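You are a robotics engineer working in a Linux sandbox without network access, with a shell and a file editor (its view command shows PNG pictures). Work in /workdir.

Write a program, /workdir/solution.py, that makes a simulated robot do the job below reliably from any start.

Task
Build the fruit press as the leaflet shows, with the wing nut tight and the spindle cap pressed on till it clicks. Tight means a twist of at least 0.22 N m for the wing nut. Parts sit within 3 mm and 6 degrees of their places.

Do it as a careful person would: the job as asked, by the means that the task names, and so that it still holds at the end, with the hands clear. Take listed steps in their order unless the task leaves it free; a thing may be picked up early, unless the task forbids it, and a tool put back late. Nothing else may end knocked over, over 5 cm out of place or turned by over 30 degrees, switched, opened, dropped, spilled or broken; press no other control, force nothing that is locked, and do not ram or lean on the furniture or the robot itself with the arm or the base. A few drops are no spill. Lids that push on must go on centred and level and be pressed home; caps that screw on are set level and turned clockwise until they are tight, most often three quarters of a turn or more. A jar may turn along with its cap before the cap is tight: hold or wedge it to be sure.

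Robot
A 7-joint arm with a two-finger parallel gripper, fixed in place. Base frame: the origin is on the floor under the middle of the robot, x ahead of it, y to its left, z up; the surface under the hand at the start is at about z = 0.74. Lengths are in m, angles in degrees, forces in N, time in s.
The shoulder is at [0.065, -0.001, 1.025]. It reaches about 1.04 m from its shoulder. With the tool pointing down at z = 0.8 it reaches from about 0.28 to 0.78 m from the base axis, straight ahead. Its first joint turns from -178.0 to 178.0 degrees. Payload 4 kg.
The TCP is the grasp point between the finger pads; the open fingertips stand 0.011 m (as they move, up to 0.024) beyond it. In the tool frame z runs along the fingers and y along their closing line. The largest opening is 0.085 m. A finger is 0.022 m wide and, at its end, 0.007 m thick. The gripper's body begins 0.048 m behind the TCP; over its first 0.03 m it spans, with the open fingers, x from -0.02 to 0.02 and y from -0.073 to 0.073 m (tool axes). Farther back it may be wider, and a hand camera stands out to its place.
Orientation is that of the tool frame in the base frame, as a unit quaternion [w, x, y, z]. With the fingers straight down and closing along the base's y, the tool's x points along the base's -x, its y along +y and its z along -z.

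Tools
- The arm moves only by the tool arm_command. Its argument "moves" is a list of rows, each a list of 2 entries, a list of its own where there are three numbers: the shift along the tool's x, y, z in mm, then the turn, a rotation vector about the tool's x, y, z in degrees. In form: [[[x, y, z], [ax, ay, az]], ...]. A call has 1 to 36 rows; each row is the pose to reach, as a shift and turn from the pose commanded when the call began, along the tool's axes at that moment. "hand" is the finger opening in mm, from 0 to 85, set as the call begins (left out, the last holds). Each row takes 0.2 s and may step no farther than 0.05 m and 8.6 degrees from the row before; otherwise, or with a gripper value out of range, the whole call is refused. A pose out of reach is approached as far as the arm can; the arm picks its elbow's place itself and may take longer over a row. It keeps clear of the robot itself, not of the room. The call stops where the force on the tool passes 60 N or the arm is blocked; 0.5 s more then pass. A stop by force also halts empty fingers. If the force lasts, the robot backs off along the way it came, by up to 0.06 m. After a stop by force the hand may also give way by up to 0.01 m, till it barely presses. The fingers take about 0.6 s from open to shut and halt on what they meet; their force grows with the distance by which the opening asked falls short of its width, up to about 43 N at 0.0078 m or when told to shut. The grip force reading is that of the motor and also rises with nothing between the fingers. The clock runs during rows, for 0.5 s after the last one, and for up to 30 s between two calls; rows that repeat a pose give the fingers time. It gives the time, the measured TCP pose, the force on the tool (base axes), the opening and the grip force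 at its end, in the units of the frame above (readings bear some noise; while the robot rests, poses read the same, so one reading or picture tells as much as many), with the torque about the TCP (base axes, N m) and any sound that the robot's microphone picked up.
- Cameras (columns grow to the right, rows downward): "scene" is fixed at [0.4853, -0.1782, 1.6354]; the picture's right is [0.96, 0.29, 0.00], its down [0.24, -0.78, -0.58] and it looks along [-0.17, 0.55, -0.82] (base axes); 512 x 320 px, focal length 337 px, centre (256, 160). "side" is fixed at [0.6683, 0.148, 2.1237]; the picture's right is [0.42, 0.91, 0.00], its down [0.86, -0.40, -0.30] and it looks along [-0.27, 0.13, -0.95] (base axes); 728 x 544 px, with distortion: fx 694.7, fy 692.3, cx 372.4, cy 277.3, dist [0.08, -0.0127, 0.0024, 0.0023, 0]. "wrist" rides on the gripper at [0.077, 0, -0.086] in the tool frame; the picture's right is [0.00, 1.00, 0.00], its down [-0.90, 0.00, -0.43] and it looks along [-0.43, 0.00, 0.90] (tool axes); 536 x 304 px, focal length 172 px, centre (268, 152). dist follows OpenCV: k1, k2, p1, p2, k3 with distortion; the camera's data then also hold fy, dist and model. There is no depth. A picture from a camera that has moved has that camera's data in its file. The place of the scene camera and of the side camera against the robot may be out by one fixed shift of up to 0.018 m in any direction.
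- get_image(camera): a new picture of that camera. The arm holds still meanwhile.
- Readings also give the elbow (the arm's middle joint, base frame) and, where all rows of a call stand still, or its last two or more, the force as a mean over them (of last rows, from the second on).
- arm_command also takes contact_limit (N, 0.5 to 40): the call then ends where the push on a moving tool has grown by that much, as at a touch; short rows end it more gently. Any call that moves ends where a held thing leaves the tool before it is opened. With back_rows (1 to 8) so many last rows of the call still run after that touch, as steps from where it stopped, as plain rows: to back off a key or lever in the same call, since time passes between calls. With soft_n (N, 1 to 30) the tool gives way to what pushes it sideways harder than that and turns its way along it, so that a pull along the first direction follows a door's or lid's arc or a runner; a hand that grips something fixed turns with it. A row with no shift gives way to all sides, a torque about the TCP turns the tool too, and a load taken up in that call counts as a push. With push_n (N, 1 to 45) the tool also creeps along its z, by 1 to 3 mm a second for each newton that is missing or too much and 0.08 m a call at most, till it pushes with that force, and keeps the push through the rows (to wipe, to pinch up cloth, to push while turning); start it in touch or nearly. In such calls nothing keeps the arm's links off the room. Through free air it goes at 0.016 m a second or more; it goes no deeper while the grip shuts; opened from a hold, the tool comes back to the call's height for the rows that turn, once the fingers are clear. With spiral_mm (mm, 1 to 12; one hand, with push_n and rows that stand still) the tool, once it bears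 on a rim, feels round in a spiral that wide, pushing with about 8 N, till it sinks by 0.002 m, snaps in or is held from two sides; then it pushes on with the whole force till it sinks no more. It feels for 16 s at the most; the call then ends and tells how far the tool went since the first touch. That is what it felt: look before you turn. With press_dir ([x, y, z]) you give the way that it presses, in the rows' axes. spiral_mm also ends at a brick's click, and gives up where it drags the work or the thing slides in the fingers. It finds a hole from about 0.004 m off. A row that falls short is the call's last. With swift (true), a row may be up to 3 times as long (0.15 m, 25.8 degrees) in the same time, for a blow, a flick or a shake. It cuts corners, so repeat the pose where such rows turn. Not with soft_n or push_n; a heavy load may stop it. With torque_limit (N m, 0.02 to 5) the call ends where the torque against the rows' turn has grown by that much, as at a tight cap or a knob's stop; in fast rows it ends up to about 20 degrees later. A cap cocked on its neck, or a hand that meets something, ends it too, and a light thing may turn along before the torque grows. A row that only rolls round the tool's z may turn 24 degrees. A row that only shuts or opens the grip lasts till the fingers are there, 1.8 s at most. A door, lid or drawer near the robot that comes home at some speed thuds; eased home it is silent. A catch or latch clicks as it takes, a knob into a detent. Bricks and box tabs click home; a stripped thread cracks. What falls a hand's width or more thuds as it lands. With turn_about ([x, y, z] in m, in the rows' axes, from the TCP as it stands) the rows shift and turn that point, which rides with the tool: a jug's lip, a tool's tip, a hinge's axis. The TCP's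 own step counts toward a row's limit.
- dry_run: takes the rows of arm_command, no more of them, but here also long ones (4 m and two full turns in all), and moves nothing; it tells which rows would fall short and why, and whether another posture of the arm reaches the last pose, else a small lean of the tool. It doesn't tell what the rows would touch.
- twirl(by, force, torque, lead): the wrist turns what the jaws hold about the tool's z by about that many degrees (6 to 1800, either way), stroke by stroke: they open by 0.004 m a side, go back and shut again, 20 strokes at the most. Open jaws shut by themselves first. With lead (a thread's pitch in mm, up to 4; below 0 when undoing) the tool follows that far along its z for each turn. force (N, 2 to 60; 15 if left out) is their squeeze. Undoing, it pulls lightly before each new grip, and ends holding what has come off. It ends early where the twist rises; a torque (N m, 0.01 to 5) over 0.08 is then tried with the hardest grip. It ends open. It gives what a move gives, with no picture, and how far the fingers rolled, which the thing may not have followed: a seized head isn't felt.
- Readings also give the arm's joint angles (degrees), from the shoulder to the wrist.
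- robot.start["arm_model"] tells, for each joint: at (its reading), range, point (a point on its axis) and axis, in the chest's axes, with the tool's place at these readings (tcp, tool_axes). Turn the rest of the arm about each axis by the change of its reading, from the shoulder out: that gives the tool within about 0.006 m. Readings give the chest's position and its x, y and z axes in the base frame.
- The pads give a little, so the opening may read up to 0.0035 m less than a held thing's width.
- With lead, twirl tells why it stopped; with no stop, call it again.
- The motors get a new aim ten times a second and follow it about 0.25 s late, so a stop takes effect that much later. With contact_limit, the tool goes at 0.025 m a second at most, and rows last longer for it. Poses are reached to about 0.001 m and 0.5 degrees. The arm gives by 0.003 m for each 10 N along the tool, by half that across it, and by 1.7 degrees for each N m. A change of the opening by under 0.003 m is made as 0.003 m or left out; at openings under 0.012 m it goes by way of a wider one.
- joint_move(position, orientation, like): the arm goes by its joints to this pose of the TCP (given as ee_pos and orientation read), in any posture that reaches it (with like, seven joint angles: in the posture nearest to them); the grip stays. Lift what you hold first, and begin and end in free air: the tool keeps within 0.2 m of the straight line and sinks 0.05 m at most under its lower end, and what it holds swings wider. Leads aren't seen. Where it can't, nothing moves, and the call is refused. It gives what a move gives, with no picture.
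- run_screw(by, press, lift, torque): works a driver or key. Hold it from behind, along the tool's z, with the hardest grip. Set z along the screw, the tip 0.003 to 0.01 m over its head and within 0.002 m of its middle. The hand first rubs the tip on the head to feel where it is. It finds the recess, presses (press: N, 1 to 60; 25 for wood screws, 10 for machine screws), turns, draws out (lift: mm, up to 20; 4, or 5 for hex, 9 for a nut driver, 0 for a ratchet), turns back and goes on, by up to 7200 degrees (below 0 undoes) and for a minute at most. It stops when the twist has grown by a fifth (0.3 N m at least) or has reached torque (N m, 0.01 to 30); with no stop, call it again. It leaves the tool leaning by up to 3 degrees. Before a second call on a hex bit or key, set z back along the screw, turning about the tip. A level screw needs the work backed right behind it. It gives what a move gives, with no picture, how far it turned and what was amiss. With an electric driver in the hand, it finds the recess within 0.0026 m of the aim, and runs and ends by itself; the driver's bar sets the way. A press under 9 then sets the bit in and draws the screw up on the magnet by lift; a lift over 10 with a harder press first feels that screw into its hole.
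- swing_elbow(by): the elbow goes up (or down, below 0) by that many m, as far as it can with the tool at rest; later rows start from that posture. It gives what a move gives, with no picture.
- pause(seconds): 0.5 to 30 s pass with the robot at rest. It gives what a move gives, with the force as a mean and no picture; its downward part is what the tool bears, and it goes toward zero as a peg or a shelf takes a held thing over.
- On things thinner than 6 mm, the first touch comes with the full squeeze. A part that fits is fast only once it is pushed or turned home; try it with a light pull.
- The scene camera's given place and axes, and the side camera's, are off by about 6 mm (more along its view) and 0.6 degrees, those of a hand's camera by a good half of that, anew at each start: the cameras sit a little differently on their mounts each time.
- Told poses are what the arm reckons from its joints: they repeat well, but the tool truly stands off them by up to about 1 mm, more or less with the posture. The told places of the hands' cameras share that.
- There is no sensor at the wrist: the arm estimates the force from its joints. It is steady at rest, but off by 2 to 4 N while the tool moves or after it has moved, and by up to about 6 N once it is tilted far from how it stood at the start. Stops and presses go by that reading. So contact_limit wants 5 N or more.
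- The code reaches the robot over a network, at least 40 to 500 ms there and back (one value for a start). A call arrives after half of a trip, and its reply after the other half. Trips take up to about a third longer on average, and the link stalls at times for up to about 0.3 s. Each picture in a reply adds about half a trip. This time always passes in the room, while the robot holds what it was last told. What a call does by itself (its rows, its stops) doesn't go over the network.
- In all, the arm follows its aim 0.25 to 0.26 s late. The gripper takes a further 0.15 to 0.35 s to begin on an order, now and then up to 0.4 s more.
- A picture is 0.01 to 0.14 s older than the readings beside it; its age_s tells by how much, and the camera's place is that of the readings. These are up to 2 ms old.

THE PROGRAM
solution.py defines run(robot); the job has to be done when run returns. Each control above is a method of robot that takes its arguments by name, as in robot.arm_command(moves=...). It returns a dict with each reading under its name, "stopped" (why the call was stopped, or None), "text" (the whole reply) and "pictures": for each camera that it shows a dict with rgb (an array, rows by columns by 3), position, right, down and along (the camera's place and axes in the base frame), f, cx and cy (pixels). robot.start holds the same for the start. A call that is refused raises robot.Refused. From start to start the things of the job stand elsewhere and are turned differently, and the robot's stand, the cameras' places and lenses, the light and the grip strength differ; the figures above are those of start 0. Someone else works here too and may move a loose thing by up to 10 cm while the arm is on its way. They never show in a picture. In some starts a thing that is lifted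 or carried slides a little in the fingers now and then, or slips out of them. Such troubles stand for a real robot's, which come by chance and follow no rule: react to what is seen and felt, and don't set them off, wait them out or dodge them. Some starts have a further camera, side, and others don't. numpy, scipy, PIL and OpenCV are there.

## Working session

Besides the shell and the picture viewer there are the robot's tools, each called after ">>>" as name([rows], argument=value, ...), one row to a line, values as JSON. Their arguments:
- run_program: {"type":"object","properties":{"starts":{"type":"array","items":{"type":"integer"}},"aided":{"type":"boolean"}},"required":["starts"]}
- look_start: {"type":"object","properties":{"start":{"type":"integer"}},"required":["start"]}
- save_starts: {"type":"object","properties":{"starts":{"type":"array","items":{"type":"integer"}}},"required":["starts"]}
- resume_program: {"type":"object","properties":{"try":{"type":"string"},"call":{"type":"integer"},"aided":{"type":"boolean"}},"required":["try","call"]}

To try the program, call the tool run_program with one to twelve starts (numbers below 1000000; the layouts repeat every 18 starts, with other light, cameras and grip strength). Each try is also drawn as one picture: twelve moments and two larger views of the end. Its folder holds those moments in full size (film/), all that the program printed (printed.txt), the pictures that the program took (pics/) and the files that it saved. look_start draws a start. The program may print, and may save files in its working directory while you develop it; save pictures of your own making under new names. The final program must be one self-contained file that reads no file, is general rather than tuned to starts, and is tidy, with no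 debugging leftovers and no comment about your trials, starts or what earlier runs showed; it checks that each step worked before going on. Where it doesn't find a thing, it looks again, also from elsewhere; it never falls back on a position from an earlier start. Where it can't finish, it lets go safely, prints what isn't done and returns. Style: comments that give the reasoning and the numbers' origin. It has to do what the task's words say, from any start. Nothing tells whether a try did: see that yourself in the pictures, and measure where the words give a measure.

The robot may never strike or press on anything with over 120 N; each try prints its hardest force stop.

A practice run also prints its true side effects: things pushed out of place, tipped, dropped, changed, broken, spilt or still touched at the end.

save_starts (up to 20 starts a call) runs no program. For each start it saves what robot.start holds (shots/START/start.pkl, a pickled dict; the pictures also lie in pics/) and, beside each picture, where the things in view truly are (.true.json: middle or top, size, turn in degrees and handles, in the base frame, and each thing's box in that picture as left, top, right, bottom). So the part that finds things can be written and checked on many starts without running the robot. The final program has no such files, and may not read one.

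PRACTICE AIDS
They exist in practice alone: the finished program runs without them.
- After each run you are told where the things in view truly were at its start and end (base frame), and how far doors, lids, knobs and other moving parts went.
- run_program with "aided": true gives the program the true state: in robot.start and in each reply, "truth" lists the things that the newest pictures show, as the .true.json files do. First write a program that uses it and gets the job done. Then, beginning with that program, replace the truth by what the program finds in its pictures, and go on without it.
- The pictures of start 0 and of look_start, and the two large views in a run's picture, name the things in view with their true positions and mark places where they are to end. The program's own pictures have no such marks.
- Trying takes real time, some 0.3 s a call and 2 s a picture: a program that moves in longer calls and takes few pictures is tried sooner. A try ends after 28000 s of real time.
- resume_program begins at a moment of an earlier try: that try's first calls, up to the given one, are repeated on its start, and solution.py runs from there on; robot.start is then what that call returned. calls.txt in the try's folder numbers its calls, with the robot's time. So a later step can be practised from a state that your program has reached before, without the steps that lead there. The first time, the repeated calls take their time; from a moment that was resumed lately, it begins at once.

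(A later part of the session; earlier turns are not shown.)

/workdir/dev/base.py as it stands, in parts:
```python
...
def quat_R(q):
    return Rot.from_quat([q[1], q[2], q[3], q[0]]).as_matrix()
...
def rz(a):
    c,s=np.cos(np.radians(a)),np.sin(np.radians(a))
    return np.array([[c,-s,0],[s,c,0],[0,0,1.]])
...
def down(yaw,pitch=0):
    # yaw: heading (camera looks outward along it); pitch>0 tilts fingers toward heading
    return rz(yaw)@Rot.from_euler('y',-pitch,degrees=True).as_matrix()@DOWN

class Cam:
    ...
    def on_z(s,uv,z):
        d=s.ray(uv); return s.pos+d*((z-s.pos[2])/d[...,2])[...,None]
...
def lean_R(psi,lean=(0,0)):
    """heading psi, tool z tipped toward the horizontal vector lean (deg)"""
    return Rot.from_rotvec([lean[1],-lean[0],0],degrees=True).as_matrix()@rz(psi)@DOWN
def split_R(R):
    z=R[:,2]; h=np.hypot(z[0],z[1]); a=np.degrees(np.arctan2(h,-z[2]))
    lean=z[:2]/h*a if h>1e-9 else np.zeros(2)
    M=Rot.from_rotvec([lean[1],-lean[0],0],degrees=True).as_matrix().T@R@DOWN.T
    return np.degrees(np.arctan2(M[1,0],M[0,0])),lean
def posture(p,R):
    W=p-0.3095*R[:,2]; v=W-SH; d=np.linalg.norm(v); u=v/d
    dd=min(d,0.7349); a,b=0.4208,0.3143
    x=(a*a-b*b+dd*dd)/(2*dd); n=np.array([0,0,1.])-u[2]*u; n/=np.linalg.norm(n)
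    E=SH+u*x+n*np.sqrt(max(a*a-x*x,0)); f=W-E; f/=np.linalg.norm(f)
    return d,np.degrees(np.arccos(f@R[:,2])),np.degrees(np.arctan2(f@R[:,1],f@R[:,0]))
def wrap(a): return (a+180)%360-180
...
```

>>> run_program(starts=[0,5])

```text
start 0: the program ran to its end; ended at 46 s after 36 calls; force stops 0; side effects: none; picture: runs/007_start0/film.png
truly, at the start (base frame, m): press stand middle [0.337, 0.479, 0.847], turned -45.0 degrees; drain disc middle [0.146, 0.418, 0.752], turned -35.0 degrees; pressing plate middle [0.551, 0.105, 0.782], turned -156.0 degrees; basket hoop middle [0.061, 0.736, 0.748], turned -133.0 degrees; pressing block middle [0.426, 0.34, 0.75], turned -136.0 degrees; thrust collar middle [0.205, 0.57, 0.745], turned -10.0 degrees; oak stave middle [0.22, 0.682, 0.793], turned -53.0 degrees; oak stave middle [0.491, 0.283, 0.793], turned -45.0 degrees; oak stave middle [0.115, 0.602, 0.793], turned -53.0 degrees; oak stave middle [0.397, 0.19, 0.793], turned -45.0 degrees; oak stave middle [0.522, 0.314, 0.793], turned -45.0 degrees; oak stave middle [0.15, 0.629, 0.793], turned -53.0 degrees; oak stave middle [0.428, 0.221, 0.793], turned -45.0 degrees; oak stave middle [0.045, 0.549, 0.793], turned -53.0 degrees; oak stave middle [0.185, 0.656, 0.793], turned -53.0 degrees; oak stave middle [0.459, 0.252, 0.793], turned -45.0 degrees
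truly, at the end (base frame, m): press stand middle [0.337, 0.479, 0.847], turned -45.0 degrees; drain disc middle [0.146, 0.418, 0.752], turned -35.0 degrees; pressing plate middle [0.551, 0.105, 0.782], turned -156.0 degrees; basket hoop middle [0.061, 0.736, 0.748], turned -133.0 degrees; pressing block middle [0.426, 0.34, 0.75], turned -136.0 degrees; thrust collar middle [0.205, 0.57, 0.745], turned -10.0 degrees; oak stave middle [0.22, 0.682, 0.793], turned -53.0 degrees; oak stave middle [0.491, 0.283, 0.793], turned -45.0 degrees; oak stave middle [0.115, 0.602, 0.793], turned -53.0 degrees; oak stave middle [0.397, 0.19, 0.793], turned -45.0 degrees; oak stave middle [0.522, 0.314, 0.793], turned -45.0 degrees; oak stave middle [0.15, 0.629, 0.793], turned -53.0 degrees; oak stave middle [0.428, 0.221, 0.793], turned -45.0 degrees; oak stave middle [0.045, 0.549, 0.793], turned -53.0 degrees; oak stave middle [0.185, 0.656, 0.793], turned -53.0 degrees; oak stave middle [0.459, 0.252, 0.793], turned -45.0 degrees
.4, -0.1, -0.6] 4.8
hold [0, 0, 0] [-0.1  0.   0.2] [0.04 0.16 0.26] [0.4, -0.2, -0.6] 5.7
hold [0, 0, 0] [-0.1  0.   0.2] [0.04 0.16 0.26] [0.4, -0.2, -0.5] 6.7
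tiny [0.1, 0, 0] [-0.2  0.   0.2] [0.04 0.16 0.26] [0.3, -0.2, -0.6] 7.6
tiny [0.1, 0, 0] [-0.3  0.   0.2] [0.04 0.16 0.26] [0.3, -0.3, -0.4] 8.6
tiny [0.1, 0, 0] [-0.4  0.   0.2] [0.04 0.16 0.26] [0.4, -0.1, -0.5] 9.5
tiny [0.1, 0, 0] [-0.5  0.   0.2] [0.04 0.16 0.26] [0.3, -0.2, -0.6] 10.5
tiny [0.5, 0, 0] [ 0.5 -0.6  0.3] [0.04 0.16 0.26] [-0.1, 0.2, -0.9] 11.4
tiny [0.5, 0, 0] [-0.2 -0.6  0.3] [0.04 0.16 0.26] [-0.2, 0.2, -0.9] 12.4
tiny [0.5, 0, 0] [ 0.5 -0.5  0.3] [-0.06  0.1   0.26] [-0.7, -0.2, -0.4] 13.3
tiny [0.5, 0, 0] [-0.1 -0.5  0.3] [0.04 0.16 0.26] [-0.8, -0.2, -0.3] 14.3
back [-0.5, 0, 0] [ 0.4 -0.5  0.3] [0.04 0.16 0.26] [-0.7, -0.1, -0.3] 15.2
back [-0.5, 0, 0] [-0.3 -0.6  0. ] [0.04 0.16 0.26] [-0.4, 0.2, -0.5] 16.2
back [-0.5, 0, 0] [ 0.2 -0.6  0.1] [0.04 0.16 0.26] [-0.4, 0.0, -0.5] 17.1
dn [0, 0, -3] [ 0.4 -0.7 -0.1] [-0.06  0.1   0.26] [-0.4, -0.5, 1.2] 18.0
dn [0, 0, -3] [ 0.4 -0.7 -0.1] [-0.06  0.1   0.26] [0.5, -1.1, 1.5] 19.0
dn [0, 0, -3] [ 0.3 -0.8  0. ] [-0.06  0.1   0.26] [0.2, -0.8, 1.1] 19.9
dn [0, 0, -3] [ 0.4 -0.8 -0.5] [-0.06  0.1   0.26] [0.2, -0.3, 0.9] 20.9
hold [0, 0, 0] [ 0.4 -0.8 -0.2] [0.04 0.16 0.26] [0.1, -0.3, 0.9] 22.8
up [0, 0, 12] [ 0.1 -1.3 -0.1] [0.04 0.16 0.26] [-0.8, 0.2, -1.5] 23.8
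dn [0, 0, -12] [ 0.4 -0.9 -0.7] [-0.06  0.1   0.26] [-0.3, 0.5, 1.5] 24.7
up [0, 0, 12] [ 0.  -0.4  0.6] [0.04 0.16 0.26] [0.6, 1.0, -1.0] 25.7
dn [0, 0, -12] [-0.2 -0.5 -0.2] [-0.06  0.1   0.26] [0.3, 0.0, 0.8] 26.6
up [0, 0, 12] [-0.2 -0.7  0. ] [0.04 0.16 0.26] [0.3, -0.9, -1.7] 27.6
dn [0, 0, -12] [ 0.  -0.2  0.2] [-0.06  0.1   0.26] [0.5, -0.7, 1.8] 28.6
dn slow [0, 0, -5] [ 0.1 -0.1 -0.2] [-0.06  0.1   0.26] [-0.1, -0.6, 1.6] 31.0
dn slow [0, 0, -5] [0.2 0.  0.3] [-0.06  0.1   0.26] [-0.2, -1.0, 1.8] 33.3
dn slow [0, 0, -5] [ 0.3 -0.1  0.1] [0.04 0.16 0.26] [0.2, 0.2, 0.8] 35.6
dn cl [0, 0, -5] [ 0.1  0.  -0.1] [-0.06  0.1   0.26] [0.6, -0.1, 0.8] 37.0
dn cl [0, 0, -5] [ 0.1  0.2 -0.1] [-0.06  0.1   0.26] [0.3, -0.9, 1.2] 38.4
dn cl [0, 0, -5] [ 0.  -0.6  0.1] [-0.06  0.1   0.26] [0.2, 0.0, 1.7] 39.7
grip [0, 0, 0] [-0.1 -0.6  0.1] [-0.06  0.1   0.26] [0.2, 0.1, 1.7] 41.2
grip [0, 0, 0] [-0.1 -0.6  0. ] [-0.06  0.1   0.26] [0.4, -0.1, 1.6] 42.6
pause [-0.1 -0.6  0. ] [-0.06  0.1   0.26] [0.2, 0.0, 1.6]
pause [-0.1 -0.6  0. ] [-0.06  0.1   0.26] [0.3, 0.1, 1.7]

start 5: the program ran to its end; ended at 46 s after 36 calls; force stops 0; side effects: none; picture: runs/007_start5/film.png
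truly, at the start (base frame, m): press stand middle [0.488, 0.532, 0.847], turned -129.0 degrees; drain disc middle [0.343, 0.409, 0.752], turned -19.0 degrees; pressing plate middle [0.807, 0.279, 0.782], turned -156.0 degrees; basket hoop middle [0.247, 0.84, 0.748], turned -118.0 degrees; pressing block middle [0.658, 0.126, 0.75], turned -110.0 degrees; thrust collar middle [0.105, 0.545, 0.745], turned -8.0 degrees; oak stave middle [0.363, 0.689, 0.793], turned -45.0 degrees; oak stave middle [0.672, 0.36, 0.793], turned -40.0 degrees; oak stave middle [0.269, 0.596, 0.793], turned -45.0 degrees; oak stave middle [0.587, 0.259, 0.793], turned -40.0 degrees; oak stave middle [0.701, 0.394, 0.793], turned -40.0 degrees; oak stave middle [0.3, 0.627, 0.793], turned -45.0 degrees; oak stave middle [0.616, 0.293, 0.793], turned -40.0 degrees; oak stave middle [0.206, 0.534, 0.793], turned -45.0 degrees; oak stave middle [0.331, 0.658, 0.793], turned -45.0 degrees; oak stave middle [0.644, 0.326, 0.793], turned -40.0 degrees
truly, at the end (base frame, m): press stand middle [0.488, 0.532, 0.847], turned -129.0 degrees; drain disc middle [0.343, 0.409, 0.752], turned -19.0 degrees; pressing plate middle [0.807, 0.279, 0.782], turned -156.0 degrees; basket hoop middle [0.247, 0.84, 0.748], turned -118.0 degrees; pressing block middle [0.658, 0.126, 0.75], turned -110.0 degrees; thrust collar middle [0.105, 0.545, 0.745], turned -8.0 degrees; oak stave middle [0.363, 0.689, 0.793], turned -45.0 degrees; oak stave middle [0.672, 0.36, 0.793], turned -40.0 degrees; oak stave middle [0.269, 0.596, 0.793], turned -45.0 degrees; oak stave middle [0.587, 0.259, 0.793], turned -40.0 degrees; oak stave middle [0.701, 0.394, 0.793], turned -40.0 degrees; oak stave middle [0.3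, 0.627, 0.793], turned -45.0 degrees; oak stave middle [0.616, 0.293, 0.793], turned -40.0 degrees; oak stave middle [0.206, 0.534, 0.793], turned -45.0 degrees; oak stave middle [0.331, 0.658, 0.793], turned -45.0 degrees; oak stave middle [0.644, 0.326, 0.793], turned -40.0 degrees
0.2  0. ] [0.1  0.06 0.1 ] [0.3, -0.5, 1.9] 4.6
hold [0, 0, 0] [ 0.3 -0.2  0. ] [0.1  0.06 0.1 ] [0.3, -0.6, 1.9] 5.5
hold [0, 0, 0] [ 0.3 -0.2  0. ] [0.1  0.06 0.1 ] [0.2, -0.6, 1.8] 6.4
tiny [0.1, 0, 0] [ 0.2 -0.2  0. ] [0.1  0.06 0.1 ] [0.3, -0.6, 1.9] 7.3
tiny [0.1, 0, 0] [ 0.1 -0.2  0. ] [0.1  0.06 0.1 ] [0.3, -0.6, 1.9] 8.3
tiny [0.1, 0, 0] [ 0.  -0.2  0. ] [0.1  0.06 0.1 ] [0.3, -0.6, 1.7] 9.2
tiny [0.1, 0, 0] [-0.1 -0.2  0. ] [0.1  0.06 0.1 ] [0.3, -0.6, 1.8] 10.1
tiny [0.5, 0, 0] [0.4 0.  0. ] [0.1  0.06 0.1 ] [0.2, -1.0, 1.3] 11.0
tiny [0.5, 0, 0] [-0.2  0.1  0. ] [0.1  0.06 0.1 ] [0.2, -1.0, 1.4] 12.0
tiny [0.5, 0, 0] [-0.7  0.1  0. ] [0.1  0.06 0.1 ] [0.2, -1.0, 1.4] 12.9
tiny [0.5, 0, 0] [ 0.3 -0.8 -0.1] [0.1  0.06 0.1 ] [0.5, -1.5, 1.0] 13.8
back [-0.5, 0, 0] [ 0.7 -0.7 -0.1] [0.1  0.06 0.1 ] [0.4, -1.4, 1.0] 14.7
back [-0.5, 0, 0] [-0.2  0.2  0. ] [0.04 0.16 0.16] [0.8, -1.4, 0.5] 15.7
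back [-0.5, 0, 0] [0.4 0.1 0. ] [0.1  0.06 0.1 ] [0.7, -1.4, 0.6] 16.6
dn [0, 0, -3] [ 0.4  0.1 -0.3] [-0.06  0.1   0.1 ] [1.0, -1.2, 1.9] 17.5
dn [0, 0, -3] [0.3 0.  0. ] [-0.06  0.1   0.1 ] [1.1, -2.1, 2.2] 18.4
dn [0, 0, -3] [ 0.3  0.  -0.4] [-0.06  0.1   0.1 ] [0.3, -1.7, 2.5] 19.4
dn [0, 0, -3] [0.4 0.1 0.6] [0.1  0.06 0.1 ] [0.8, -2.0, 2.1] 20.3
hold [0, 0, 0] [ 0.5  0.  -0.4] [0.1  0.06 0.1 ] [1.2, -2.0, 2.0] 22.2
up [0, 0, 12] [ 0.1 -0.1  0.4] [0.1  0.06 0.1 ] [0.0, -0.5, -0.6] 23.1
dn [0, 0, -12] [ 0.5 -0.1 -0.4] [-0.06  0.1   0.1 ] [0.0, -1.7, 2.0] 24.1
up [0, 0, 12] [-0.1 -0.6  0.5] [0.1  0.06 0.1 ] [-0.7, -0.4, 0.5] 25.0
dn [0, 0, -12] [ 0.4 -0.2 -0.5] [-0.06  0.1   0.1 ] [-0.2, -1.3, 3.0] 25.9
up [0, 0, 12] [ 0.  -0.6  0.7] [0.1  0.06 0.1 ] [-0.1, -1.2, -0.7] 26.9
dn [0, 0, -12] [ 0.2 -0.1 -0.4] [-0.06  0.1   0.1 ] [-0.5, -1.6, 1.2] 27.8
dn slow [0, 0, -5] [ 0.1 -0.7 -0.1] [-0.06  0.1   0.1 ] [-0.1, -0.3, 2.3] 30.1
dn slow [0, 0, -5] [ 0.4 -0.4 -0.6] [-0.06  0.1   0.1 ] [1.1, -0.8, 3.2] 32.4
dn slow [0, 0, -5] [ 0.  -0.6 -0.2] [-0.06  0.1   0.1 ] [0.0, -1.1, 2.1] 34.7
dn cl [0, 0, -5] [-0.2 -0.8 -0.1] [-0.06  0.1   0.1 ] [0.0, -0.8, 2.5] 36.1
dn cl [0, 0, -5] [0.4 0.3 0. ] [-0.06  0.1   0.16] [1.5, -0.6, 2.5] 37.4
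dn cl [0, 0, -5] [-0.1  0.1  0. ] [-0.06  0.1   0.16] [0.5, 0.1, 3.5] 38.7
grip [0, 0, 0] [-0.2  0.   0. ] [-0.06  0.1   0.16] [0.6, 0.1, 3.3] 40.6
grip [0, 0, 0] [-0.2  0.   0. ] [-0.06  0.1   0.1 ] [0.5, 0.1, 3.4] 42.0
pause [-0.2  0.   0. ] [-0.06  0.1   0.26] [0.6, 0.1, 3.3]
pause [-0.2  0.   0. ] [-0.06  0.1   0.26] [0.5, 0.1, 3.4]
```

```bash
cd /workdir; ls runs; cat runs/*7_start0/printed.txt
```

```text
002_start0
003_start0
005_start0
006_start0
007_start0
007_start5
hold [0, 0, 0] [-0.1  0.   0.2] [0.04 0.16 0.26] [0.4, -0.1, -0.6] 4.8
hold [0, 0, 0] [-0.1  0.   0.2] [0.04 0.16 0.26] [0.4, -0.2, -0.6] 5.7
hold [0, 0, 0] [-0.1  0.   0.2] [0.04 0.16 0.26] [0.4, -0.2, -0.5] 6.7
tiny [0.1, 0, 0] [-0.2  0.   0.2] [0.04 0.16 0.26] [0.3, -0.2, -0.6] 7.6
tiny [0.1, 0, 0] [-0.3  0.   0.2] [0.04 0.16 0.26] [0.3, -0.3, -0.4] 8.6
tiny [0.1, 0, 0] [-0.4  0.   0.2] [0.04 0.16 0.26] [0.4, -0.1, -0.5] 9.5
tiny [0.1, 0, 0] [-0.5  0.   0.2] [0.04 0.16 0.26] [0.3, -0.2, -0.6] 10.5
tiny [0.5, 0, 0] [ 0.5 -0.6  0.3] [0.04 0.16 0.26] [-0.1, 0.2, -0.9] 11.4
tiny [0.5, 0, 0] [-0.2 -0.6  0.3] [0.04 0.16 0.26] [-0.2, 0.2, -0.9] 12.4
tiny [0.5, 0, 0] [ 0.5 -0.5  0.3] [-0.06  0.1   0.26] [-0.7, -0.2, -0.4] 13.3
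tiny [0.5, 0, 0] [-0.1 -0.5  0.3] [0.04 0.16 0.26] [-0.8, -0.2, -0.3] 14.3
back [-0.5, 0, 0] [ 0.4 -0.5  0.3] [0.04 0.16 0.26] [-0.7, -0.1, -0.3] 15.2
back [-0.5, 0, 0] [-0.3 -0.6  0. ] [0.04 0.16 0.26] [-0.4, 0.2, -0.5] 16.2
back [-0.5, 0, 0] [ 0.2 -0.6  0.1] [0.04 0.16 0.26] [-0.4, 0.0, -0.5] 17.1
dn [0, 0, -3] [ 0.4 -0.7 -0.1] [-0.06  0.1   0.26] [-0.4, -0.5, 1.2] 18.0
dn [0, 0, -3] [ 0.4 -0.7 -0.1] [-0.06  0.1   0.26] [0.5, -1.1, 1.5] 19.0
dn [0, 0, -3] [ 0.3 -0.8  0. ] [-0.06  0.1   0.26] [0.2, -0.8, 1.1] 19.9
dn [0, 0, -3] [ 0.4 -0.8 -0.5] [-0.06  0.1   0.26] [0.2, -0.3, 0.9] 20.9
hold [0, 0, 0] [ 0.4 -0.8 -0.2] [0.04 0.16 0.26] [0.1, -0.3, 0.9] 22.8
up [0, 0, 12] [ 0.1 -1.3 -0.1] [0.04 0.16 0.26] [-0.8, 0.2, -1.5] 23.8
dn [0, 0, -12] [ 0.4 -0.9 -0.7] [-0.06  0.1   0.26] [-0.3, 0.5, 1.5] 24.7
up [0, 0, 12] [ 0.  -0.4  0.6] [0.04 0.16 0.26] [0.6, 1.0, -1.0] 25.7
dn [0, 0, -12] [-0.2 -0.5 -0.2] [-0.06  0.1   0.26] [0.3, 0.0, 0.8] 26.6
up [0, 0, 12] [-0.2 -0.7  0. ] [0.04 0.16 0.26] [0.3, -0.9, -1.7] 27.6
dn [0, 0, -12] [ 0.  -0.2  0.2] [-0.06  0.1   0.26] [0.5, -0.7, 1.8] 28.6
dn slow [0, 0, -5] [ 0.1 -0.1 -0.2] [-0.06  0.1   0.26] [-0.1, -0.6, 1.6] 31.0
dn slow [0, 0, -5] [0.2 0.  0.3] [-0.06  0.1   0.26] [-0.2, -1.0, 1.8] 33.3
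dn slow [0, 0, -5] [ 0.3 -0.1  0.1] [0.04 0.16 0.26] [0.2, 0.2, 0.8] 35.6
dn cl [0, 0, -5] [ 0.1  0.  -0.1] [-0.06  0.1   0.26] [0.6, -0.1, 0.8] 37.0
dn cl [0, 0, -5] [ 0.1  0.2 -0.1] [-0.06  0.1   0.26] [0.3, -0.9, 1.2] 38.4
dn cl [0, 0, -5] [ 0.  -0.6  0.1] [-0.06  0.1   0.26] [0.2, 0.0, 1.7] 39.7
grip [0, 0, 0] [-0.1 -0.6  0.1] [-0.06  0.1   0.26] [0.2, 0.1, 1.7] 41.2
grip [0, 0, 0] [-0.1 -0.6  0. ] [-0.06  0.1   0.26] [0.4, -0.1, 1.6] 42.6
pause [-0.1 -0.6  0. ] [-0.06  0.1   0.26] [0.2, 0.0, 1.6]
pause [-0.1 -0.6  0. ] [-0.06  0.1   0.26] [0.3, 0.1, 1.7]
```

```bash
cd /workdir; cat > dev/hand.py <<'EOF'
class Hand:
    def __init__(s,robot):
        s.robot=robot; s.take(robot.start); s.p,s.R=s.pm,s.Rm
    def take(s,r):
        s.r=r; s.pm=np.array(r['ee_pos'],float); s.Rm=quat_R(r['orientation']); s.f=np.array(r['ft_force']); return r
    def sync(s,r): s.take(r); s.p,s.R=s.pm,s.Rm; return r
    def send(s,poses,**kw):
        for i in range(0,len(poses),36):
            rows=[[(1000*s.R.T@(p-s.p)).tolist(), Rot.from_matrix(s.R.T@R).as_rotvec(degrees=True).tolist()] for p,R in poses[i:i+36]]
            s.take(s.robot.arm_command(moves=rows,**kw)); s.p,s.R=poses[i:i+36][-1]
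            if s.r['stopped'] or 'push_n' in kw or 'soft_n' in kw or 'out of reach' in s.r['text']:
                s.p,s.R=s.pm,s.Rm; break
            if np.linalg.norm(s.pm-s.p)<0.002:
                s.p=s.p+0.2*(s.pm-s.p); s.R=Rot.from_rotvec(0.2*Rot.from_matrix(s.Rm@s.R.T).as_rotvec()).as_matrix()@s.R
        return s.r
    def line(s,p,R=None,step=0.04,hold=0,**kw):
        p=np.array(p,float); R=s.R if R is None else R
        rv=Rot.from_matrix(s.R.T@R).as_rotvec()
        n=max(1,int(np.ceil(max(np.linalg.norm(p-s.p)/step,np.degrees(np.linalg.norm(rv))/8))))
        return s.send([(s.p+(p-s.p)*k/n,s.R@Rot.from_rotvec(rv*k/n).as_matrix()) for k in range(1,n+1)]+[(p,R)]*hold,**kw)
    def travel(s,p,R,**kw):
        p=np.array(p,float); s0,l0=split_R(s.R); s1,l1=split_R(R)
        az=lambda q:np.degrees(np.arctan2(q[1],q[0]-0.06))
        want=(posture(p,R)[2]-s.r['joint angles'][6])+az(p)-az(s.p)
        ds=want+wrap(s1-s0-want)
        n=max(1,int(np.ceil(max(np.linalg.norm(p-s.p)/0.04,(abs(ds)+np.linalg.norm(l1-l0))/8))))
        return s.send([(s.p+(p-s.p)*k/n,lean_R(s0+ds*k/n,l0+(l1-l0)*k/n)) for k in range(1,n+1)],**kw)
    def err(s,p,R): return np.round(1000*(s.pm-p),1),np.round(Rot.from_matrix(s.Rm@R.T).as_rotvec(degrees=True),2)
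    def grip(s,mm): return s.send([(s.p,s.R)],hand=mm)
    def up(s,z,**kw): return s.line([s.p[0],s.p[1],z],**kw)
    def log(s,name):
        r=s.r; say(name,'t',r['t'],r['ee_pos'],'F',r['ft_force'],'T',r['ft_torque'],'gap',r['finger_gap'],r['grasp_force'],'j7',r['joint angles'][6],[l.replace('the force on the tool changed by as much as was asked','CONTACT').replace("; the commanded pose now lies on the row's line, as far along as the tool got",'') for l in r['text'].split('\n') if l.split(':')[0] not in('t','ee_pos','orientation','ft_force','ft_torque','finger_gap','grasp_force','joint angles','elbow','chest position','chest axes',"joints allow a turn about the tool's z of",'mean force')])
    def pic(s,cam='wrist'):
        r=s.robot.get_image(camera=cam); s.truth=r.get('truth'); return r['pictures'][cam]
    def true(s,name):
        t=s.truth['things'] if isinstance(s.truth,dict) else s.truth
        return [x for x in t if x['name']==name]
def say(*a):
    with open('log.txt','a') as f: print(*a,file=f)
def U(a): return rz(a)[:,0]
def Z(z): return np.array([0,0,z])
def brief(ts): return [(t['centre'],t['yaw'],t['tilt'],t['foot_top_z']) for t in ts]
S=np.array([0.3468,0.4883,0]); SYAW=-45
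EOF
cat > dev/e6.py <<'EOF'
def run(robot):
    h=Hand(robot)
    D=np.array([0.1464,0.4187,0])
    R=down(150,38); off=-0.006*U(150)
    h.travel(D+Z(0.9),R,hand=50); h.line(D+off+Z(0.7715),R,step=0.02)
    h.grip(0); h.log('gripped'); h.up(1.0); R=down(100,38); off=-0.006*U(100)
    h.travel(S+off+Z(1.0),R); h.line(S+off+Z(0.992),R)
    h.line(S+off+Z(0.805),R,step=0.01,contact_limit=8); h.log('seat')
    h.grip(36); h.line(h.p-0.04*R[:,2],R); h.up(1.0)
    A=np.array([0.5223,0.3143,0]); B=np.array([0.2203,0.6823,0])
    Ps=[(A-0.044*k*U(45),45) for k in range(6)]+[(B-0.044*k*U(37.1),37) for k in range(6)]
    for k,(P,ry) in enumerate(Ps):
        slot=15+30*k; g=0.014; ox=0.0085
        pit=-12 if (k%6)<2 else 0
        R=down(ry+180,pit); Rv=down(ry+180)
        sg=1 if np.cos(np.radians(slot-55))>0.3 else -1     # camera outside on the far side, else inside
        o=sg*ox*Rv[:,0]-0.0237*R[:,2]
        h.travel(P+o+Z(0.90),R,hand=36)
        h.line(P+o+Z(0.841-g),R,step=0.02); h.grip(0); h.log('stave grip')
        h.up(h.p[2]+0.03,step=0.01); h.up(1.0)
        hd=slot+180 if sg>0 else slot
        R=down(hd,pit); T=S+(0.058+ox)*U(slot)-0.0237*R[:,2]; z0=0.796+0.095-g
        h.travel(S+0.12*U(slot)+Z(1.0) if 100<slot<370 else S+0.06*U(slot)+Z(1.0) ,R) if False else None
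        h.up(1.08); h.travel(T+Z(1.06),R); h.line(T+Z(z0+0.003),R); h.log('over slot')
        h.line(T+Z(z0-0.02),R,step=0.002,contact_limit=10); h.log('in'); say('slot',slot,'depth',round((T[2]+z0-h.pm[2])*1000,1))
        if k in(1,11): h.pic()
        h.grip(24); h.up(0.98,step=0.02); h.log('out'); h.up(1.0)
    h.pic(); say(brief(h.true('oak stave')))
    H=np.array([0.0612,0.7358,0]); R=down(170,0); y=R[:,1]; y=y*np.sign(-y@H)
    h.travel(H+0.061*y+Z(0.9),R,hand=36); h.line(H+0.061*y+Z(0.80),R); h.pic(); say(brief(h.true('basket hoop')))
    h.line(H+0.061*y+Z(0.757-0.012+0.0237),R,step=0.01); h.grip(0); h.log('hoop'); h.up(0.85,step=0.02); h.pic(); h.log('hoop up'); say(brief(h.true('basket hoop')))
    h.up(0.95); h.travel([0.15,0.55,1.02],R); h.travel(S+0.061*y+Z(1.01),R); h.line(S+0.061*y+Z(0.92),R); h.pic(); say(brief(h.true('basket hoop')))
    h.line(S+0.061*y+Z(0.885),R,step=0.002,contact_limit=10); h.log('hoop on'); h.pic(); say(brief(h.true('basket hoop')))
    h.grip(24); h.up(1.0); h.pic(); say(brief(h.true('basket hoop')),brief(h.true('oak stave')))
EOF
cat dev/base.py dev/hand.py dev/e6.py > solution.py
```

```text
(no output)
```

>>> run_program(starts=[0], aided=true)

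```text
start 0: the program ran to its end; ended at 319 s after 174 calls; force stops 0; side effects: none; picture: runs/008_start0/film.png
truly, at the start (base frame, m): press stand middle [0.337, 0.479, 0.847], turned -45.0 degrees; drain disc middle [0.146, 0.418, 0.752], turned -35.0 degrees; pressing plate middle [0.551, 0.105, 0.782], turned -156.0 degrees; basket hoop middle [0.061, 0.736, 0.748], turned -133.0 degrees; pressing block middle [0.426, 0.34, 0.75], turned -136.0 degrees; thrust collar middle [0.205, 0.57, 0.745], turned -10.0 degrees; oak stave middle [0.22, 0.682, 0.793], turned -53.0 degrees; oak stave middle [0.491, 0.283, 0.793], turned -45.0 degrees; oak stave middle [0.115, 0.602, 0.793], turned -53.0 degrees; oak stave middle [0.397, 0.19, 0.793], turned -45.0 degrees; oak stave middle [0.522, 0.314, 0.793], turned -45.0 degrees; oak stave middle [0.15, 0.629, 0.793], turned -53.0 degrees; oak stave middle [0.428, 0.221, 0.793], turned -45.0 degrees; oak stave middle [0.045, 0.549, 0.793], turned -53.0 degrees; oak stave middle [0.185, 0.656, 0.793], turned -53.0 degrees; oak stave middle [0.459, 0.252, 0.793], turned -45.0 degrees
truly, at the end (base frame, m): press stand middle [0.337, 0.479, 0.847], turned -45.0 degrees; drain disc middle [0.346, 0.489, 0.794], turned -85.0 degrees; pressing plate middle [0.551, 0.105, 0.782], turned -156.0 degrees; basket hoop middle [0.346, 0.487, 0.872], turned -133.0 degrees; pressing block middle [0.426, 0.34, 0.75], turned -136.0 degrees; thrust collar middle [0.205, 0.57, 0.745], turned -10.0 degrees; oak stave middle [0.29, 0.473, 0.829], turned -75.0 degrees; oak stave middle [0.387, 0.529, 0.829], turned -45.0 degrees; oak stave middle [0.361, 0.432, 0.829], turned 16.0 degrees; oak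 stave middle [0.305, 0.529, 0.829], turned -135.0 degrees; oak stave middle [0.402, 0.503, 0.829], turned -75.0 degrees; oak stave middle [0.331, 0.432, 0.829], turned -15.0 degrees; oak stave middle [0.331, 0.544, 0.829], turned 15.0 degrees; oak stave middle [0.403, 0.473, 0.829], turned -105.0 degrees; oak stave middle [0.305, 0.447, 0.829], turned -45.0 degrees; oak stave middle [0.361, 0.544, 0.829], turned -15.0 degrees
```

```bash
cd /workdir; d=$(ls -d runs/* | tail -1); ls $d; grep -vE "^(stave grip|over slot|out)" $d/log.txt | cut -c1-700
```

```text
calls.txt
film
film.png
log.txt
pics
printed.txt
solution.py
gripped t 10.6 [0.1517, 0.415, 0.7716] F [0.5, -1.4, -0.3] T [0.2, 0.13, -0.03] gap 0.0258 42.9 j7 -19.4 []
seat t 24.8 [0.3477, 0.4823, 0.8136] F [-0.6, -2.1, 0.5] T [0.19, 0.1, -0.05] gap 0.0255 42.3 j7 -47.4 ['stopped in row 19: CONTACT']
in t 46.8 [0.4059, 0.5048, 0.8982] F [-0.5, -0.2, 0.5] T [-0.04, -0.03, 0.01] gap 0.022 42.5 j7 -27.8 ['stopped in row 7: CONTACT']
slot 15 depth 2.0
in t 68.0 [0.3903, 0.5327, 0.8978] F [-1.0, -0.7, 1.3] T [-0.08, -0.12, -0.01] gap 0.022 43.0 j7 -1.8 ['stopped in row 8: CONTACT']
slot 45 depth 2.4
in t 90.5 [0.3634, 0.5524, 0.8867] F [-0.1, 0.2, 2.1] T [-0.02, -0.12, 0.14] gap 0.022 42.4 j7 21.4 ['stopped in row 11: CONTACT']
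slot 75 depth 14.0
in t 112.2 [0.3289, 0.5527, 0.8883] F [-0.4, -1.5, 10.8] T [-0.27, 0.14, -0.09] gap 0.022 42.9 j7 46.2 []
slot 105 depth 12.4
in t 133.4 [0.2991, 0.5355, 0.8991] F [0.5, -0.8, 0.1] T [0.08, 0.17, 0.02] gap 0.022 42.4 j7 -93.4 ['stopped in row 6: CONTACT']
slot 135 depth 1.6
in t 154.4 [0.2832, 0.5053, 0.8989] F [-0.2, -0.7, 1.5] T [-0.1, 0.04, 0.04] gap 0.022 42.7 j7 -74.9 ['stopped in row 6: CONTACT']
slot 165 depth 1.8
in t 176.6 [0.2779, 0.4694, 0.8862] F [1.2, -0.4, 1.1] T [-0.03, 0.0, -0.04] gap 0.022 43.3 j7 -59.5 ['stopped in row 12: CONTACT']
slot 195 depth 14.0
in t 199.4 [0.2968, 0.4384, 0.8858] F [0.3, -1.7, 1.8] T [0.09, 0.0, 0.05] gap 0.022 42.7 j7 -23.0 ['stopped in row 12: CONTACT']
slot 225 depth 14.4
in t 222.1 [0.3297, 0.4245, 0.8869] F [-1.0, 0.1, 1.6] T [-0.1, -0.1, 0.09] gap 0.022 42.9 j7 13.0 ['stopped in row 12: CONTACT']
slot 255 depth 13.8
in t 242.1 [0.3644, 0.4248, 0.8996] F [-0.1, -0.4, 1.0] T [-0.11, -0.04, -0.08] gap 0.022 42.6 j7 44.1 ['stopped in row 6: CONTACT']
slot 285 depth 1.1
in t 264.4 [0.3938, 0.4415, 0.901] F [-0.8, -1.0, 0.7] T [0.01, -0.12, -0.09] gap 0.022 42.6 j7 73.6 ['stopped in row 6: CONTACT']
slot 315 depth -0.3
in t 286.9 [0.4114, 0.4713, 0.8869] F [0.2, 0.2, 1.2] T [-0.15, 0.1, 0.07] gap 0.022 42.8 j7 -59.5 ['stopped in row 12: CONTACT']
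slot 345 depth 13.8
[([0.29, 0.473, 0.829], -75.0, 0, [0.782, 0.877]), ([0.387, 0.529, 0.829], -45.0, 0, [0.782, 0.877]), ([0.361, 0.432, 0.829], 16.0, 0, [0.782, 0.877]), ([0.305, 0.529, 0.829], -135.0, 0, [0.782, 0.877]), ([0.402, 0.503, 0.829], -75.0, 0, [0.782, 0.877]), ([0.331, 0.432, 0.829], -15.0, 0, [0.782, 0.877]), ([0.331, 0.544, 0.829], 15.0, 0, [0.782, 0.877]), ([0.403, 0.473, 0.829], -105.0, 0, [0.782, 0.877]), ([0.305, 0.447, 0.829], -45.0, 0, [0.782, 0.877]), ([0.361, 0.544, 0.829], -15.0, 0, [0.782, 0.877])]
[([0.061, 0.736, 0.748], -133.0, 0, [0.74, 0.757])]
hoop t 300.9 [0.0505, 0.6754, 0.7681] F [0.4, -0.3, -0.2] T [-0.02, 0.16, 0.08] gap 0.0148 42.7 j7 -94.6 []
hoop up t 302.6 [0.0506, 0.6755, 0.8498] F [-0.7, 0.2, -3.7] T [-0.25, -0.03, -0.01] gap 0.0148 42.9 j7 -95.6 []
[([0.061, 0.736, 0.83], -134.0, 0, [0.821, 0.839])]
[([0.346, 0.49, 0.901], -134.0, 1, [0.892, 0.911])]
hoop on t 314.9 [0.3354, 0.4279, 0.901] F [-0.1, -3.1, -0.4] T [0.03, 0.01, 0.0] gap 0.0148 42.8 j7 -58.2 ['stopped in row 12: CONTACT']
[([0.346, 0.489, 0.883], -134.0, 1, [0.872, 0.894])]
[([0.346, 0.487, 0.872], -133.0, 0, [0.864, 0.881])] [([0.29, 0.473, 0.829], -75.0, 0, [0.782, 0.877]), ([0.387, 0.529, 0.829], -45.0, 0, [0.782, 0.877]), ([0.361, 0.432, 0.829], 16.0, 0, [0.782, 0.877]), ([0.305, 0.529, 0.829], -135.0, 0, [0.782, 0.877]), ([0.402, 0.503, 0.829], -75.0, 0, [0.782, 0.877]), ([0.331, 0.432, 0.829], -15.0, 0, [0.782, 0.877]), ([0.331, 0.544, 0.829], 15.0, 0, [0.782, 0.877]), ([0.403, 0.473, 0.829], -105.0, 0, [0.782, 0.877]), ([0.305, 0.447, 0.829], -45.0, 0, [0.782, 0.877]), ([0.361, 0.544, 0.829], -15.0, 0, [0.782, 0.877])]
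```

```bash
cd /workdir; cat > dev/e7.py <<'EOF'
def run(robot):
    h=Hand(robot)
    P=np.array([0.5517,0.1042,0]); R=down(150,38); off=-0.003*U(150)
    h.travel([0.3,0.3,1.05],down(150),hand=45)
    h.travel(P+off+Z(0.92),R); h.line(P+off+Z(0.828),R,step=0.02); h.pic(); say(brief(h.true('pressing plate')))
    h.grip(0); h.log('plate'); h.up(1.06); R=down(100,38); off=-0.003*U(100)
    h.travel(S+off+Z(1.06),R); h.line(S+off+Z(1.047),R); h.pic(); say(brief(h.true('pressing plate')))
    h.line(S+off+Z(0.885),R,step=0.01,contact_limit=8); h.log('seat'); h.pic(); say(brief(h.true('pressing plate')))
    h.grip(36); h.line(h.p-0.04*R[:,2],R); h.up(1.02)
    P=np.array([0.4268,0.340,0]); R=down(-136+360)
    h.travel(P+Z(0.95),R,hand=50); h.line(P+Z(0.80),R); h.pic(); say(brief(h.true('pressing block')))
    h.line(P+Z(0.7665),R,step=0.02); h.grip(0); h.log('block'); h.up(1.0); R=down(135)
    h.travel(S+Z(1.0),R); h.line(S+Z(0.985),R); h.pic(); say(brief(h.true('pressing block')))
    h.line(S+Z(0.91),R,step=0.005,contact_limit=8); h.log('seat'); h.grip(42); h.up(1.0); h.pic(); say(brief(h.true('pressing block')))
    P=np.array([0.2052,0.570,0]); R=down(135)
    h.travel(P+Z(1.0),R,hand=46); h.line(P+Z(0.80),R); h.pic(); say(brief(h.true('thrust collar')))
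    h.line(P+Z(0.7655),R,step=0.02); h.grip(0); h.log('collar'); h.up(1.0)
    h.travel(S+Z(1.0),R); h.line(S+Z(0.984),R); h.pic(); say(brief(h.true('thrust collar')))
    h.line(S+Z(0.93),R,step=0.005,contact_limit=8); h.log('seat'); h.grip(42); h.up(1.0); h.pic(); say(brief(h.true('thrust collar')))
    P=np.array([0.3012,0.2578,0]); R=down(205)
    h.travel(P+Z(1.0),R,hand=40); h.line(P+Z(0.80),R); h.pic()
    h.line(P+Z(0.7665),R,step=0.02); h.grip(0); h.log('nut'); h.up(1.0); h.pic()
    R=down(30); h.travel(S+Z(1.0),R); h.line(S+Z(0.985),R); h.pic()
    h.line(S+Z(0.94),R,step=0.002,contact_limit=8); h.log('nut on'); h.pic()
EOF
cat dev/base.py dev/hand.py dev/e7.py > solution.py
```

```text
(no output)
```

>>> resume_program(try="runs/008_start0", call=174, aided=true)

```text
start 0: the program ran to its end; ended at 413 s after 52 calls; force stops 0; side effects: fp nut is still touched; picture: runs/009_start0/film.png
truly, at the start (base frame, m): press stand middle [0.337, 0.479, 0.847], turned -45.0 degrees; drain disc middle [0.146, 0.418, 0.752], turned -35.0 degrees; pressing plate middle [0.551, 0.105, 0.782], turned -156.0 degrees; basket hoop middle [0.061, 0.736, 0.748], turned -133.0 degrees; pressing block middle [0.426, 0.34, 0.75], turned -136.0 degrees; thrust collar middle [0.205, 0.57, 0.745], turned -10.0 degrees; oak stave middle [0.22, 0.682, 0.793], turned -53.0 degrees; oak stave middle [0.491, 0.283, 0.793], turned -45.0 degrees; oak stave middle [0.115, 0.602, 0.793], turned -53.0 degrees; oak stave middle [0.397, 0.19, 0.793], turned -45.0 degrees; oak stave middle [0.522, 0.314, 0.793], turned -45.0 degrees; oak stave middle [0.15, 0.629, 0.793], turned -53.0 degrees; oak stave middle [0.428, 0.221, 0.793], turned -45.0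 degrees; oak stave middle [0.045, 0.549, 0.793], turned -53.0 degrees; oak stave middle [0.185, 0.656, 0.793], turned -53.0 degrees; oak stave middle [0.459, 0.252, 0.793], turned -45.0 degrees
truly, at the end (base frame, m): press stand middle [0.337, 0.479, 0.847], turned -45.0 degrees; drain disc middle [0.346, 0.489, 0.794], turned -85.0 degrees; pressing plate middle [0.346, 0.488, 0.848], turned 155.0 degrees; basket hoop middle [0.346, 0.487, 0.872], turned -134.0 degrees; pressing block middle [0.346, 0.489, 0.901], turned 135.0 degrees; thrust collar middle [0.347, 0.489, 0.916], turned -11.0 degrees; oak stave middle [0.29, 0.473, 0.829], turned -75.0 degrees; oak stave middle [0.387, 0.529, 0.829], turned -45.0 degrees; oak stave middle [0.361, 0.432, 0.829], turned 16.0 degrees; oak stave middle [0.305, 0.529, 0.829], turned -135.0 degrees; oak stave middle [0.402, 0.503, 0.829], turned -75.0 degrees; oak stave middle [0.331, 0.432, 0.829], turned -15.0 degrees; oak stave middle [0.331, 0.544, 0.829], turned 15.0 degrees; oak stave middle [0.402, 0.473, 0.829], turned -105.0 degrees; oak stave middle [0.305, 0.447, 0.829], turned -45.0 degrees; oak stave middle [0.361, 0.544, 0.829], turned -15.0 degrees
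```

```bash
cd /workdir; d=$(ls -d runs/* | tail -1); echo $d; cat $d/log.txt | cut -c1-300; ls $d/pics | grep png; tail -2 $d/calls.txt
```

```text
runs/009_start0
[([0.551, 0.105, 0.782], -156.0, 0, [0.74, 0.825])]
plate t 328.2 [0.5558, 0.1032, 0.8285] F [1.3, -2.4, 0.2] T [0.28, 0.19, -0.02] gap 0.0255 42.5 j7 -18.1 []
[([0.345, 0.49, 0.999], 154.0, 0, [0.957, 1.042])]
seat t 342.8 [0.3472, 0.4843, 0.8945] F [0.5, -3.7, 0.0] T [0.14, 0.28, 0.03] gap 0.0255 43.1 j7 -100.3 ['stopped in row 17: CONTACT']
[([0.346, 0.488, 0.849], 155.0, 1, [0.805, 0.892])]
[([0.426, 0.34, 0.75], -136.0, 0, [0.74, 0.76])]
block t 356.4 [0.4267, 0.3403, 0.7665] F [0.2, 0.1, 0.7] T [-0.08, -0.01, 0.09] gap 0.0319 43.0 j7 -29.2 []
[([0.346, 0.489, 0.968], 135.0, 1, [0.958, 0.979])]
seat t 367.6 [0.3469, 0.4888, 0.918] F [-0.6, -1.0, 2.5] T [0.12, -0.01, -0.03] gap 0.0319 42.8 j7 -114.6 ['stopped in row 15: CONTACT']
[([0.346, 0.489, 0.901], 135.0, 0, [0.891, 0.911])]
[([0.205, 0.57, 0.745], -10.0, 0, [0.74, 0.75])]
collar t 378.4 [0.2054, 0.5702, 0.765] F [1.1, -0.4, -0.3] T [0.05, 0.05, 0.04] gap 0.0312 42.7 j7 -133.3 []
[([0.347, 0.488, 0.964], -11.0, 0, [0.959, 0.969])]
seat t 386.7 [0.3471, 0.4886, 0.9359] F [-0.2, -0.6, 1.2] T [-0.04, 0.16, 0.09] gap 0.0312 42.5 j7 -114.0 ['stopped in row 11: CONTACT']
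[([0.347, 0.489, 0.916], -11.0, 0, [0.911, 0.921])]
nut t 399.4 [0.3013, 0.2575, 0.7666] F [0.4, -0.1, -0.6] T [-0.07, 0.11, 0.07] gap 0.0258 42.3 j7 -54.4 []
nut on t 412.9 [0.3467, 0.4882, 0.9574] F [-0.5, 1.0, 1.7] T [-0.23, 0.02, 0.09] gap 0.0255 43.2 j7 118.3 ['stopped in row 18: CONTACT']
210_wrist.png
214_wrist.png
220_wrist.png
222_wrist.png
229_wrist.png
235_wrist.png
240_wrist.png
243_wrist.png
249_wrist.png
254_wrist.png
257_wrist.png
261_wrist.png
264_wrist.png
267_wrist.png
225 412.9 s arm_command
226 413.1 s get_image
```

```bash
cd /workdir; python3 -c "
import cv2, numpy as np,glob
fs=['008_start0/pics/'+f.split('/')[-1][:3] for f in sorted(glob.glob('runs/008_start0/pics/*_wrist.png'))]
fs=[fs[i] for i in (2,3,5,6,7,8)]+['009_start0/pics/'+k for k in ['214','220','235','249','261','267']]
ims=[cv2.resize(cv2.imread(f'runs/{f}_wrist.png')[::-1,::-1][20:290,133:403],(400,400),interpolation=cv2.INTER_CUBIC) for f in fs]
cv2.imwrite('v/a.png',np.vstack([np.hstack(ims[i:i+4]) for i in range(0,12,4)]))
"
```

```text
(no output)
```

View /workdir/v/a.png

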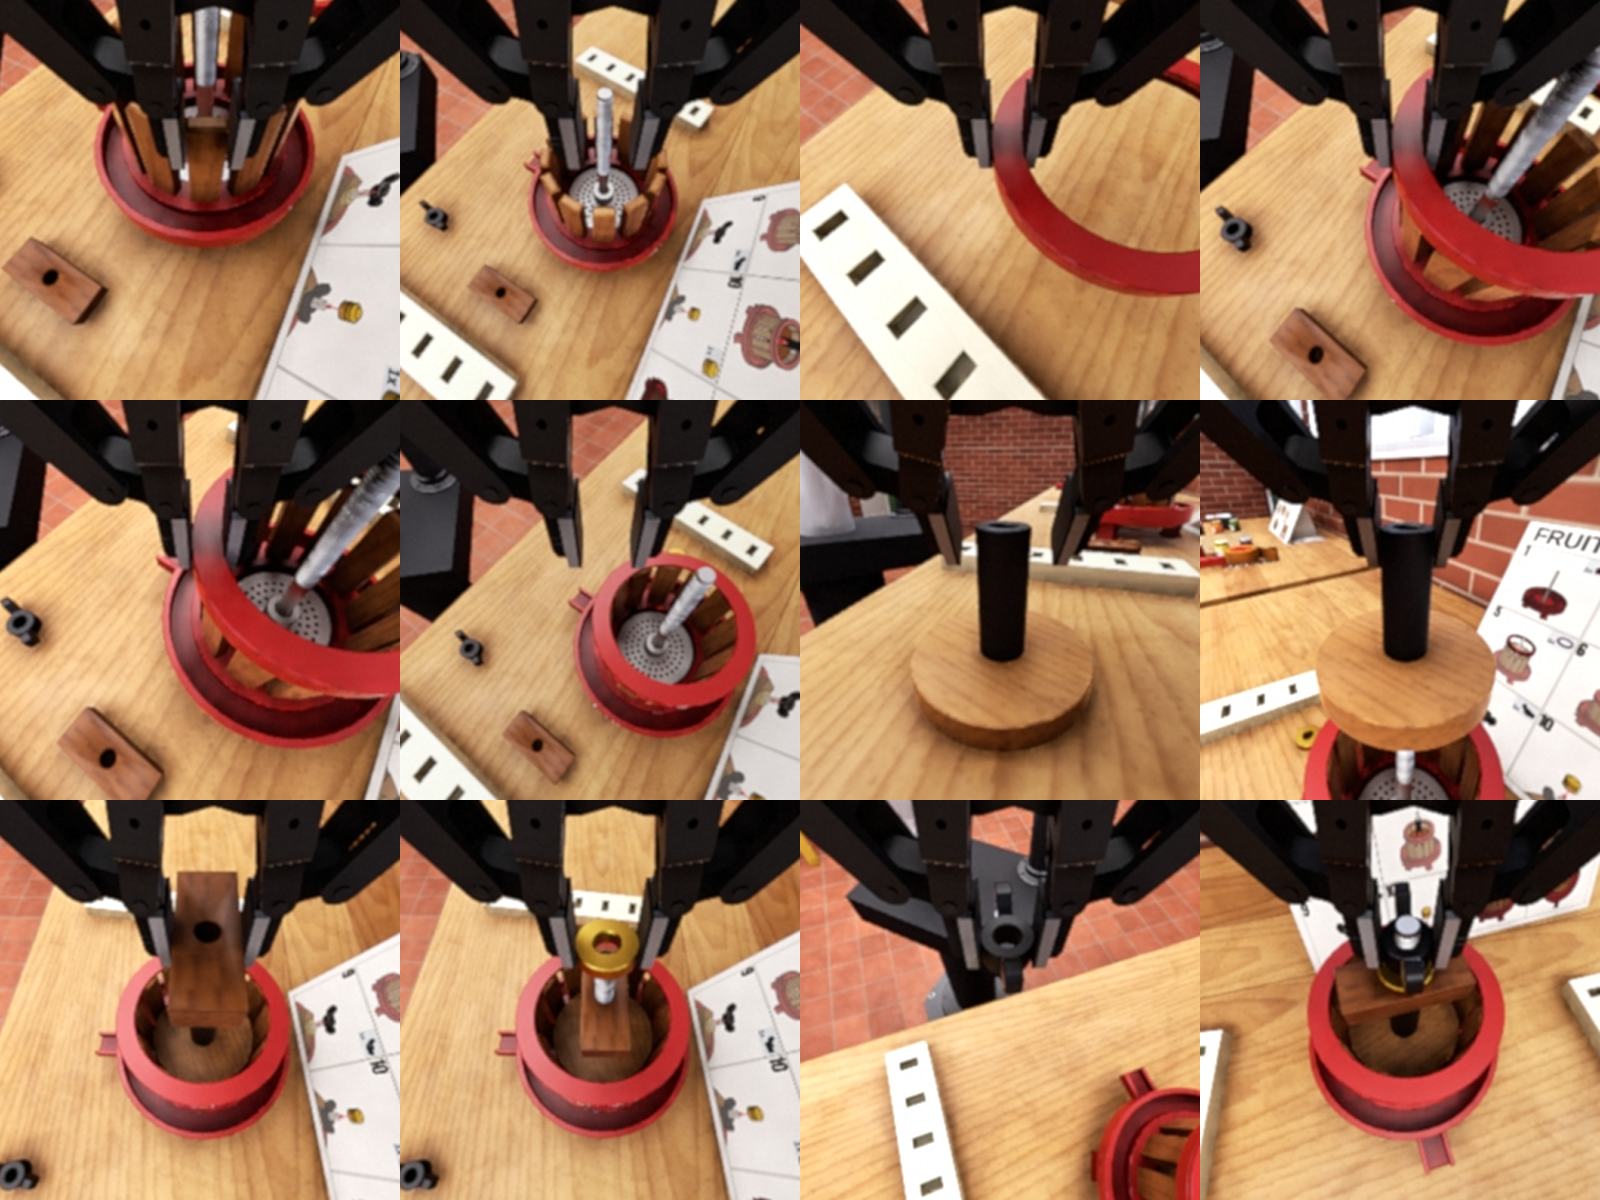

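```bash
cd /workdir; cat > dev/e8.py <<'EOF'
def roll(h,deg,step=20,**kw):
    n=int(np.ceil(abs(deg)/step)); p,R=h.p,h.R
    return h.send([(p,R@rz(deg*k/n)) for k in range(1,n+1)],**kw)
def run(robot):
    h=Hand(robot); h.log('start')
    for k in range(24):
        s0=split_R(h.Rm)[0]
        roll(h,180,step=15,push_n=6,torque_limit=0.3); turned=wrap(s0-split_R(h.Rm)[0]-90)+90
        h.log('turn %d %.0f'%(k,turned))
        if h.r['stopped']: break
        z=h.pm[2]; psi=split_R(h.Rm)[0]
        h.grip(70); roll(h,-180); h.line(S+Z(z),down(psi+180)); h.grip(0); h.log('regrip')
    h.pic()
    for k in range(5):
        roll(h,3,step=3); h.log('more'); 
    h.grip(50); h.log('open'); h.up(1.0); h.pic()
    # cap
    c=Cam(h.pic('side')); im=c.rgb.astype(float); yel=cv2.GaussianBlur(np.minimum(im[...,0],im[...,1])-im[...,2],(0,0),2); v,u=np.unravel_index(yel.argmax(),yel.shape)
    P=c.on_z([u,v],0.755); say('cap',P); P[2]=0; R=down(205)
    h.travel(P+Z(1.0),R,hand=50); 
    for k in range(2):
        h.line(P+Z(0.82),R); p=h.pic(); c=Cam(p); x=np.array([2.67,-0.63,0.12,-5.83,4.9,-6.52])*1e-3
        c.cx-=.5;c.cy-=.5;c.pos=c.pos+x[:3]@c.R; c.R=Rot.from_rotvec(x[3:]).as_matrix().T@c.R
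        im=c.rgb.astype(float); m=(im[...,1]>0.85*im[...,0])&(im[...,1]-im[...,2]>90)
        n,l,st,ce=cv2.connectedComponentsWithStats(m.astype(np.uint8)); i=1+st[1:,4].argmax(); P=c.on_z(ce[i],0.756); say('cap',P,st[i]); P[2]=0
    h.line(P+Z(0.80),R); h.line(P+Z(0.7665),R,step=0.02); h.grip(0); h.log('cap'); h.up(1.0); h.pic()
    R=down(200); h.travel(S+Z(1.0),R); h.line(S+Z(0.986),R); h.pic()
    h.line(S+Z(0.955),R,step=0.002,contact_limit=8); h.log('cap on'); h.pic()
    for k in range(9):
        h.line(h.p-Z(0.0015),R,hold=1); h.log('press')
        if h.f[2]>35: break
    h.pic(); h.up(h.pm[2]+0.001); h.log('ease'); h.grip(36); h.up(1.0); h.pic(); h.travel(S+Z(0.99)-0.05*U(200),down(200,40)); h.pic()
EOF
cat dev/base.py dev/hand.py dev/e8.py > solution.py
```

```text
(no output)
```

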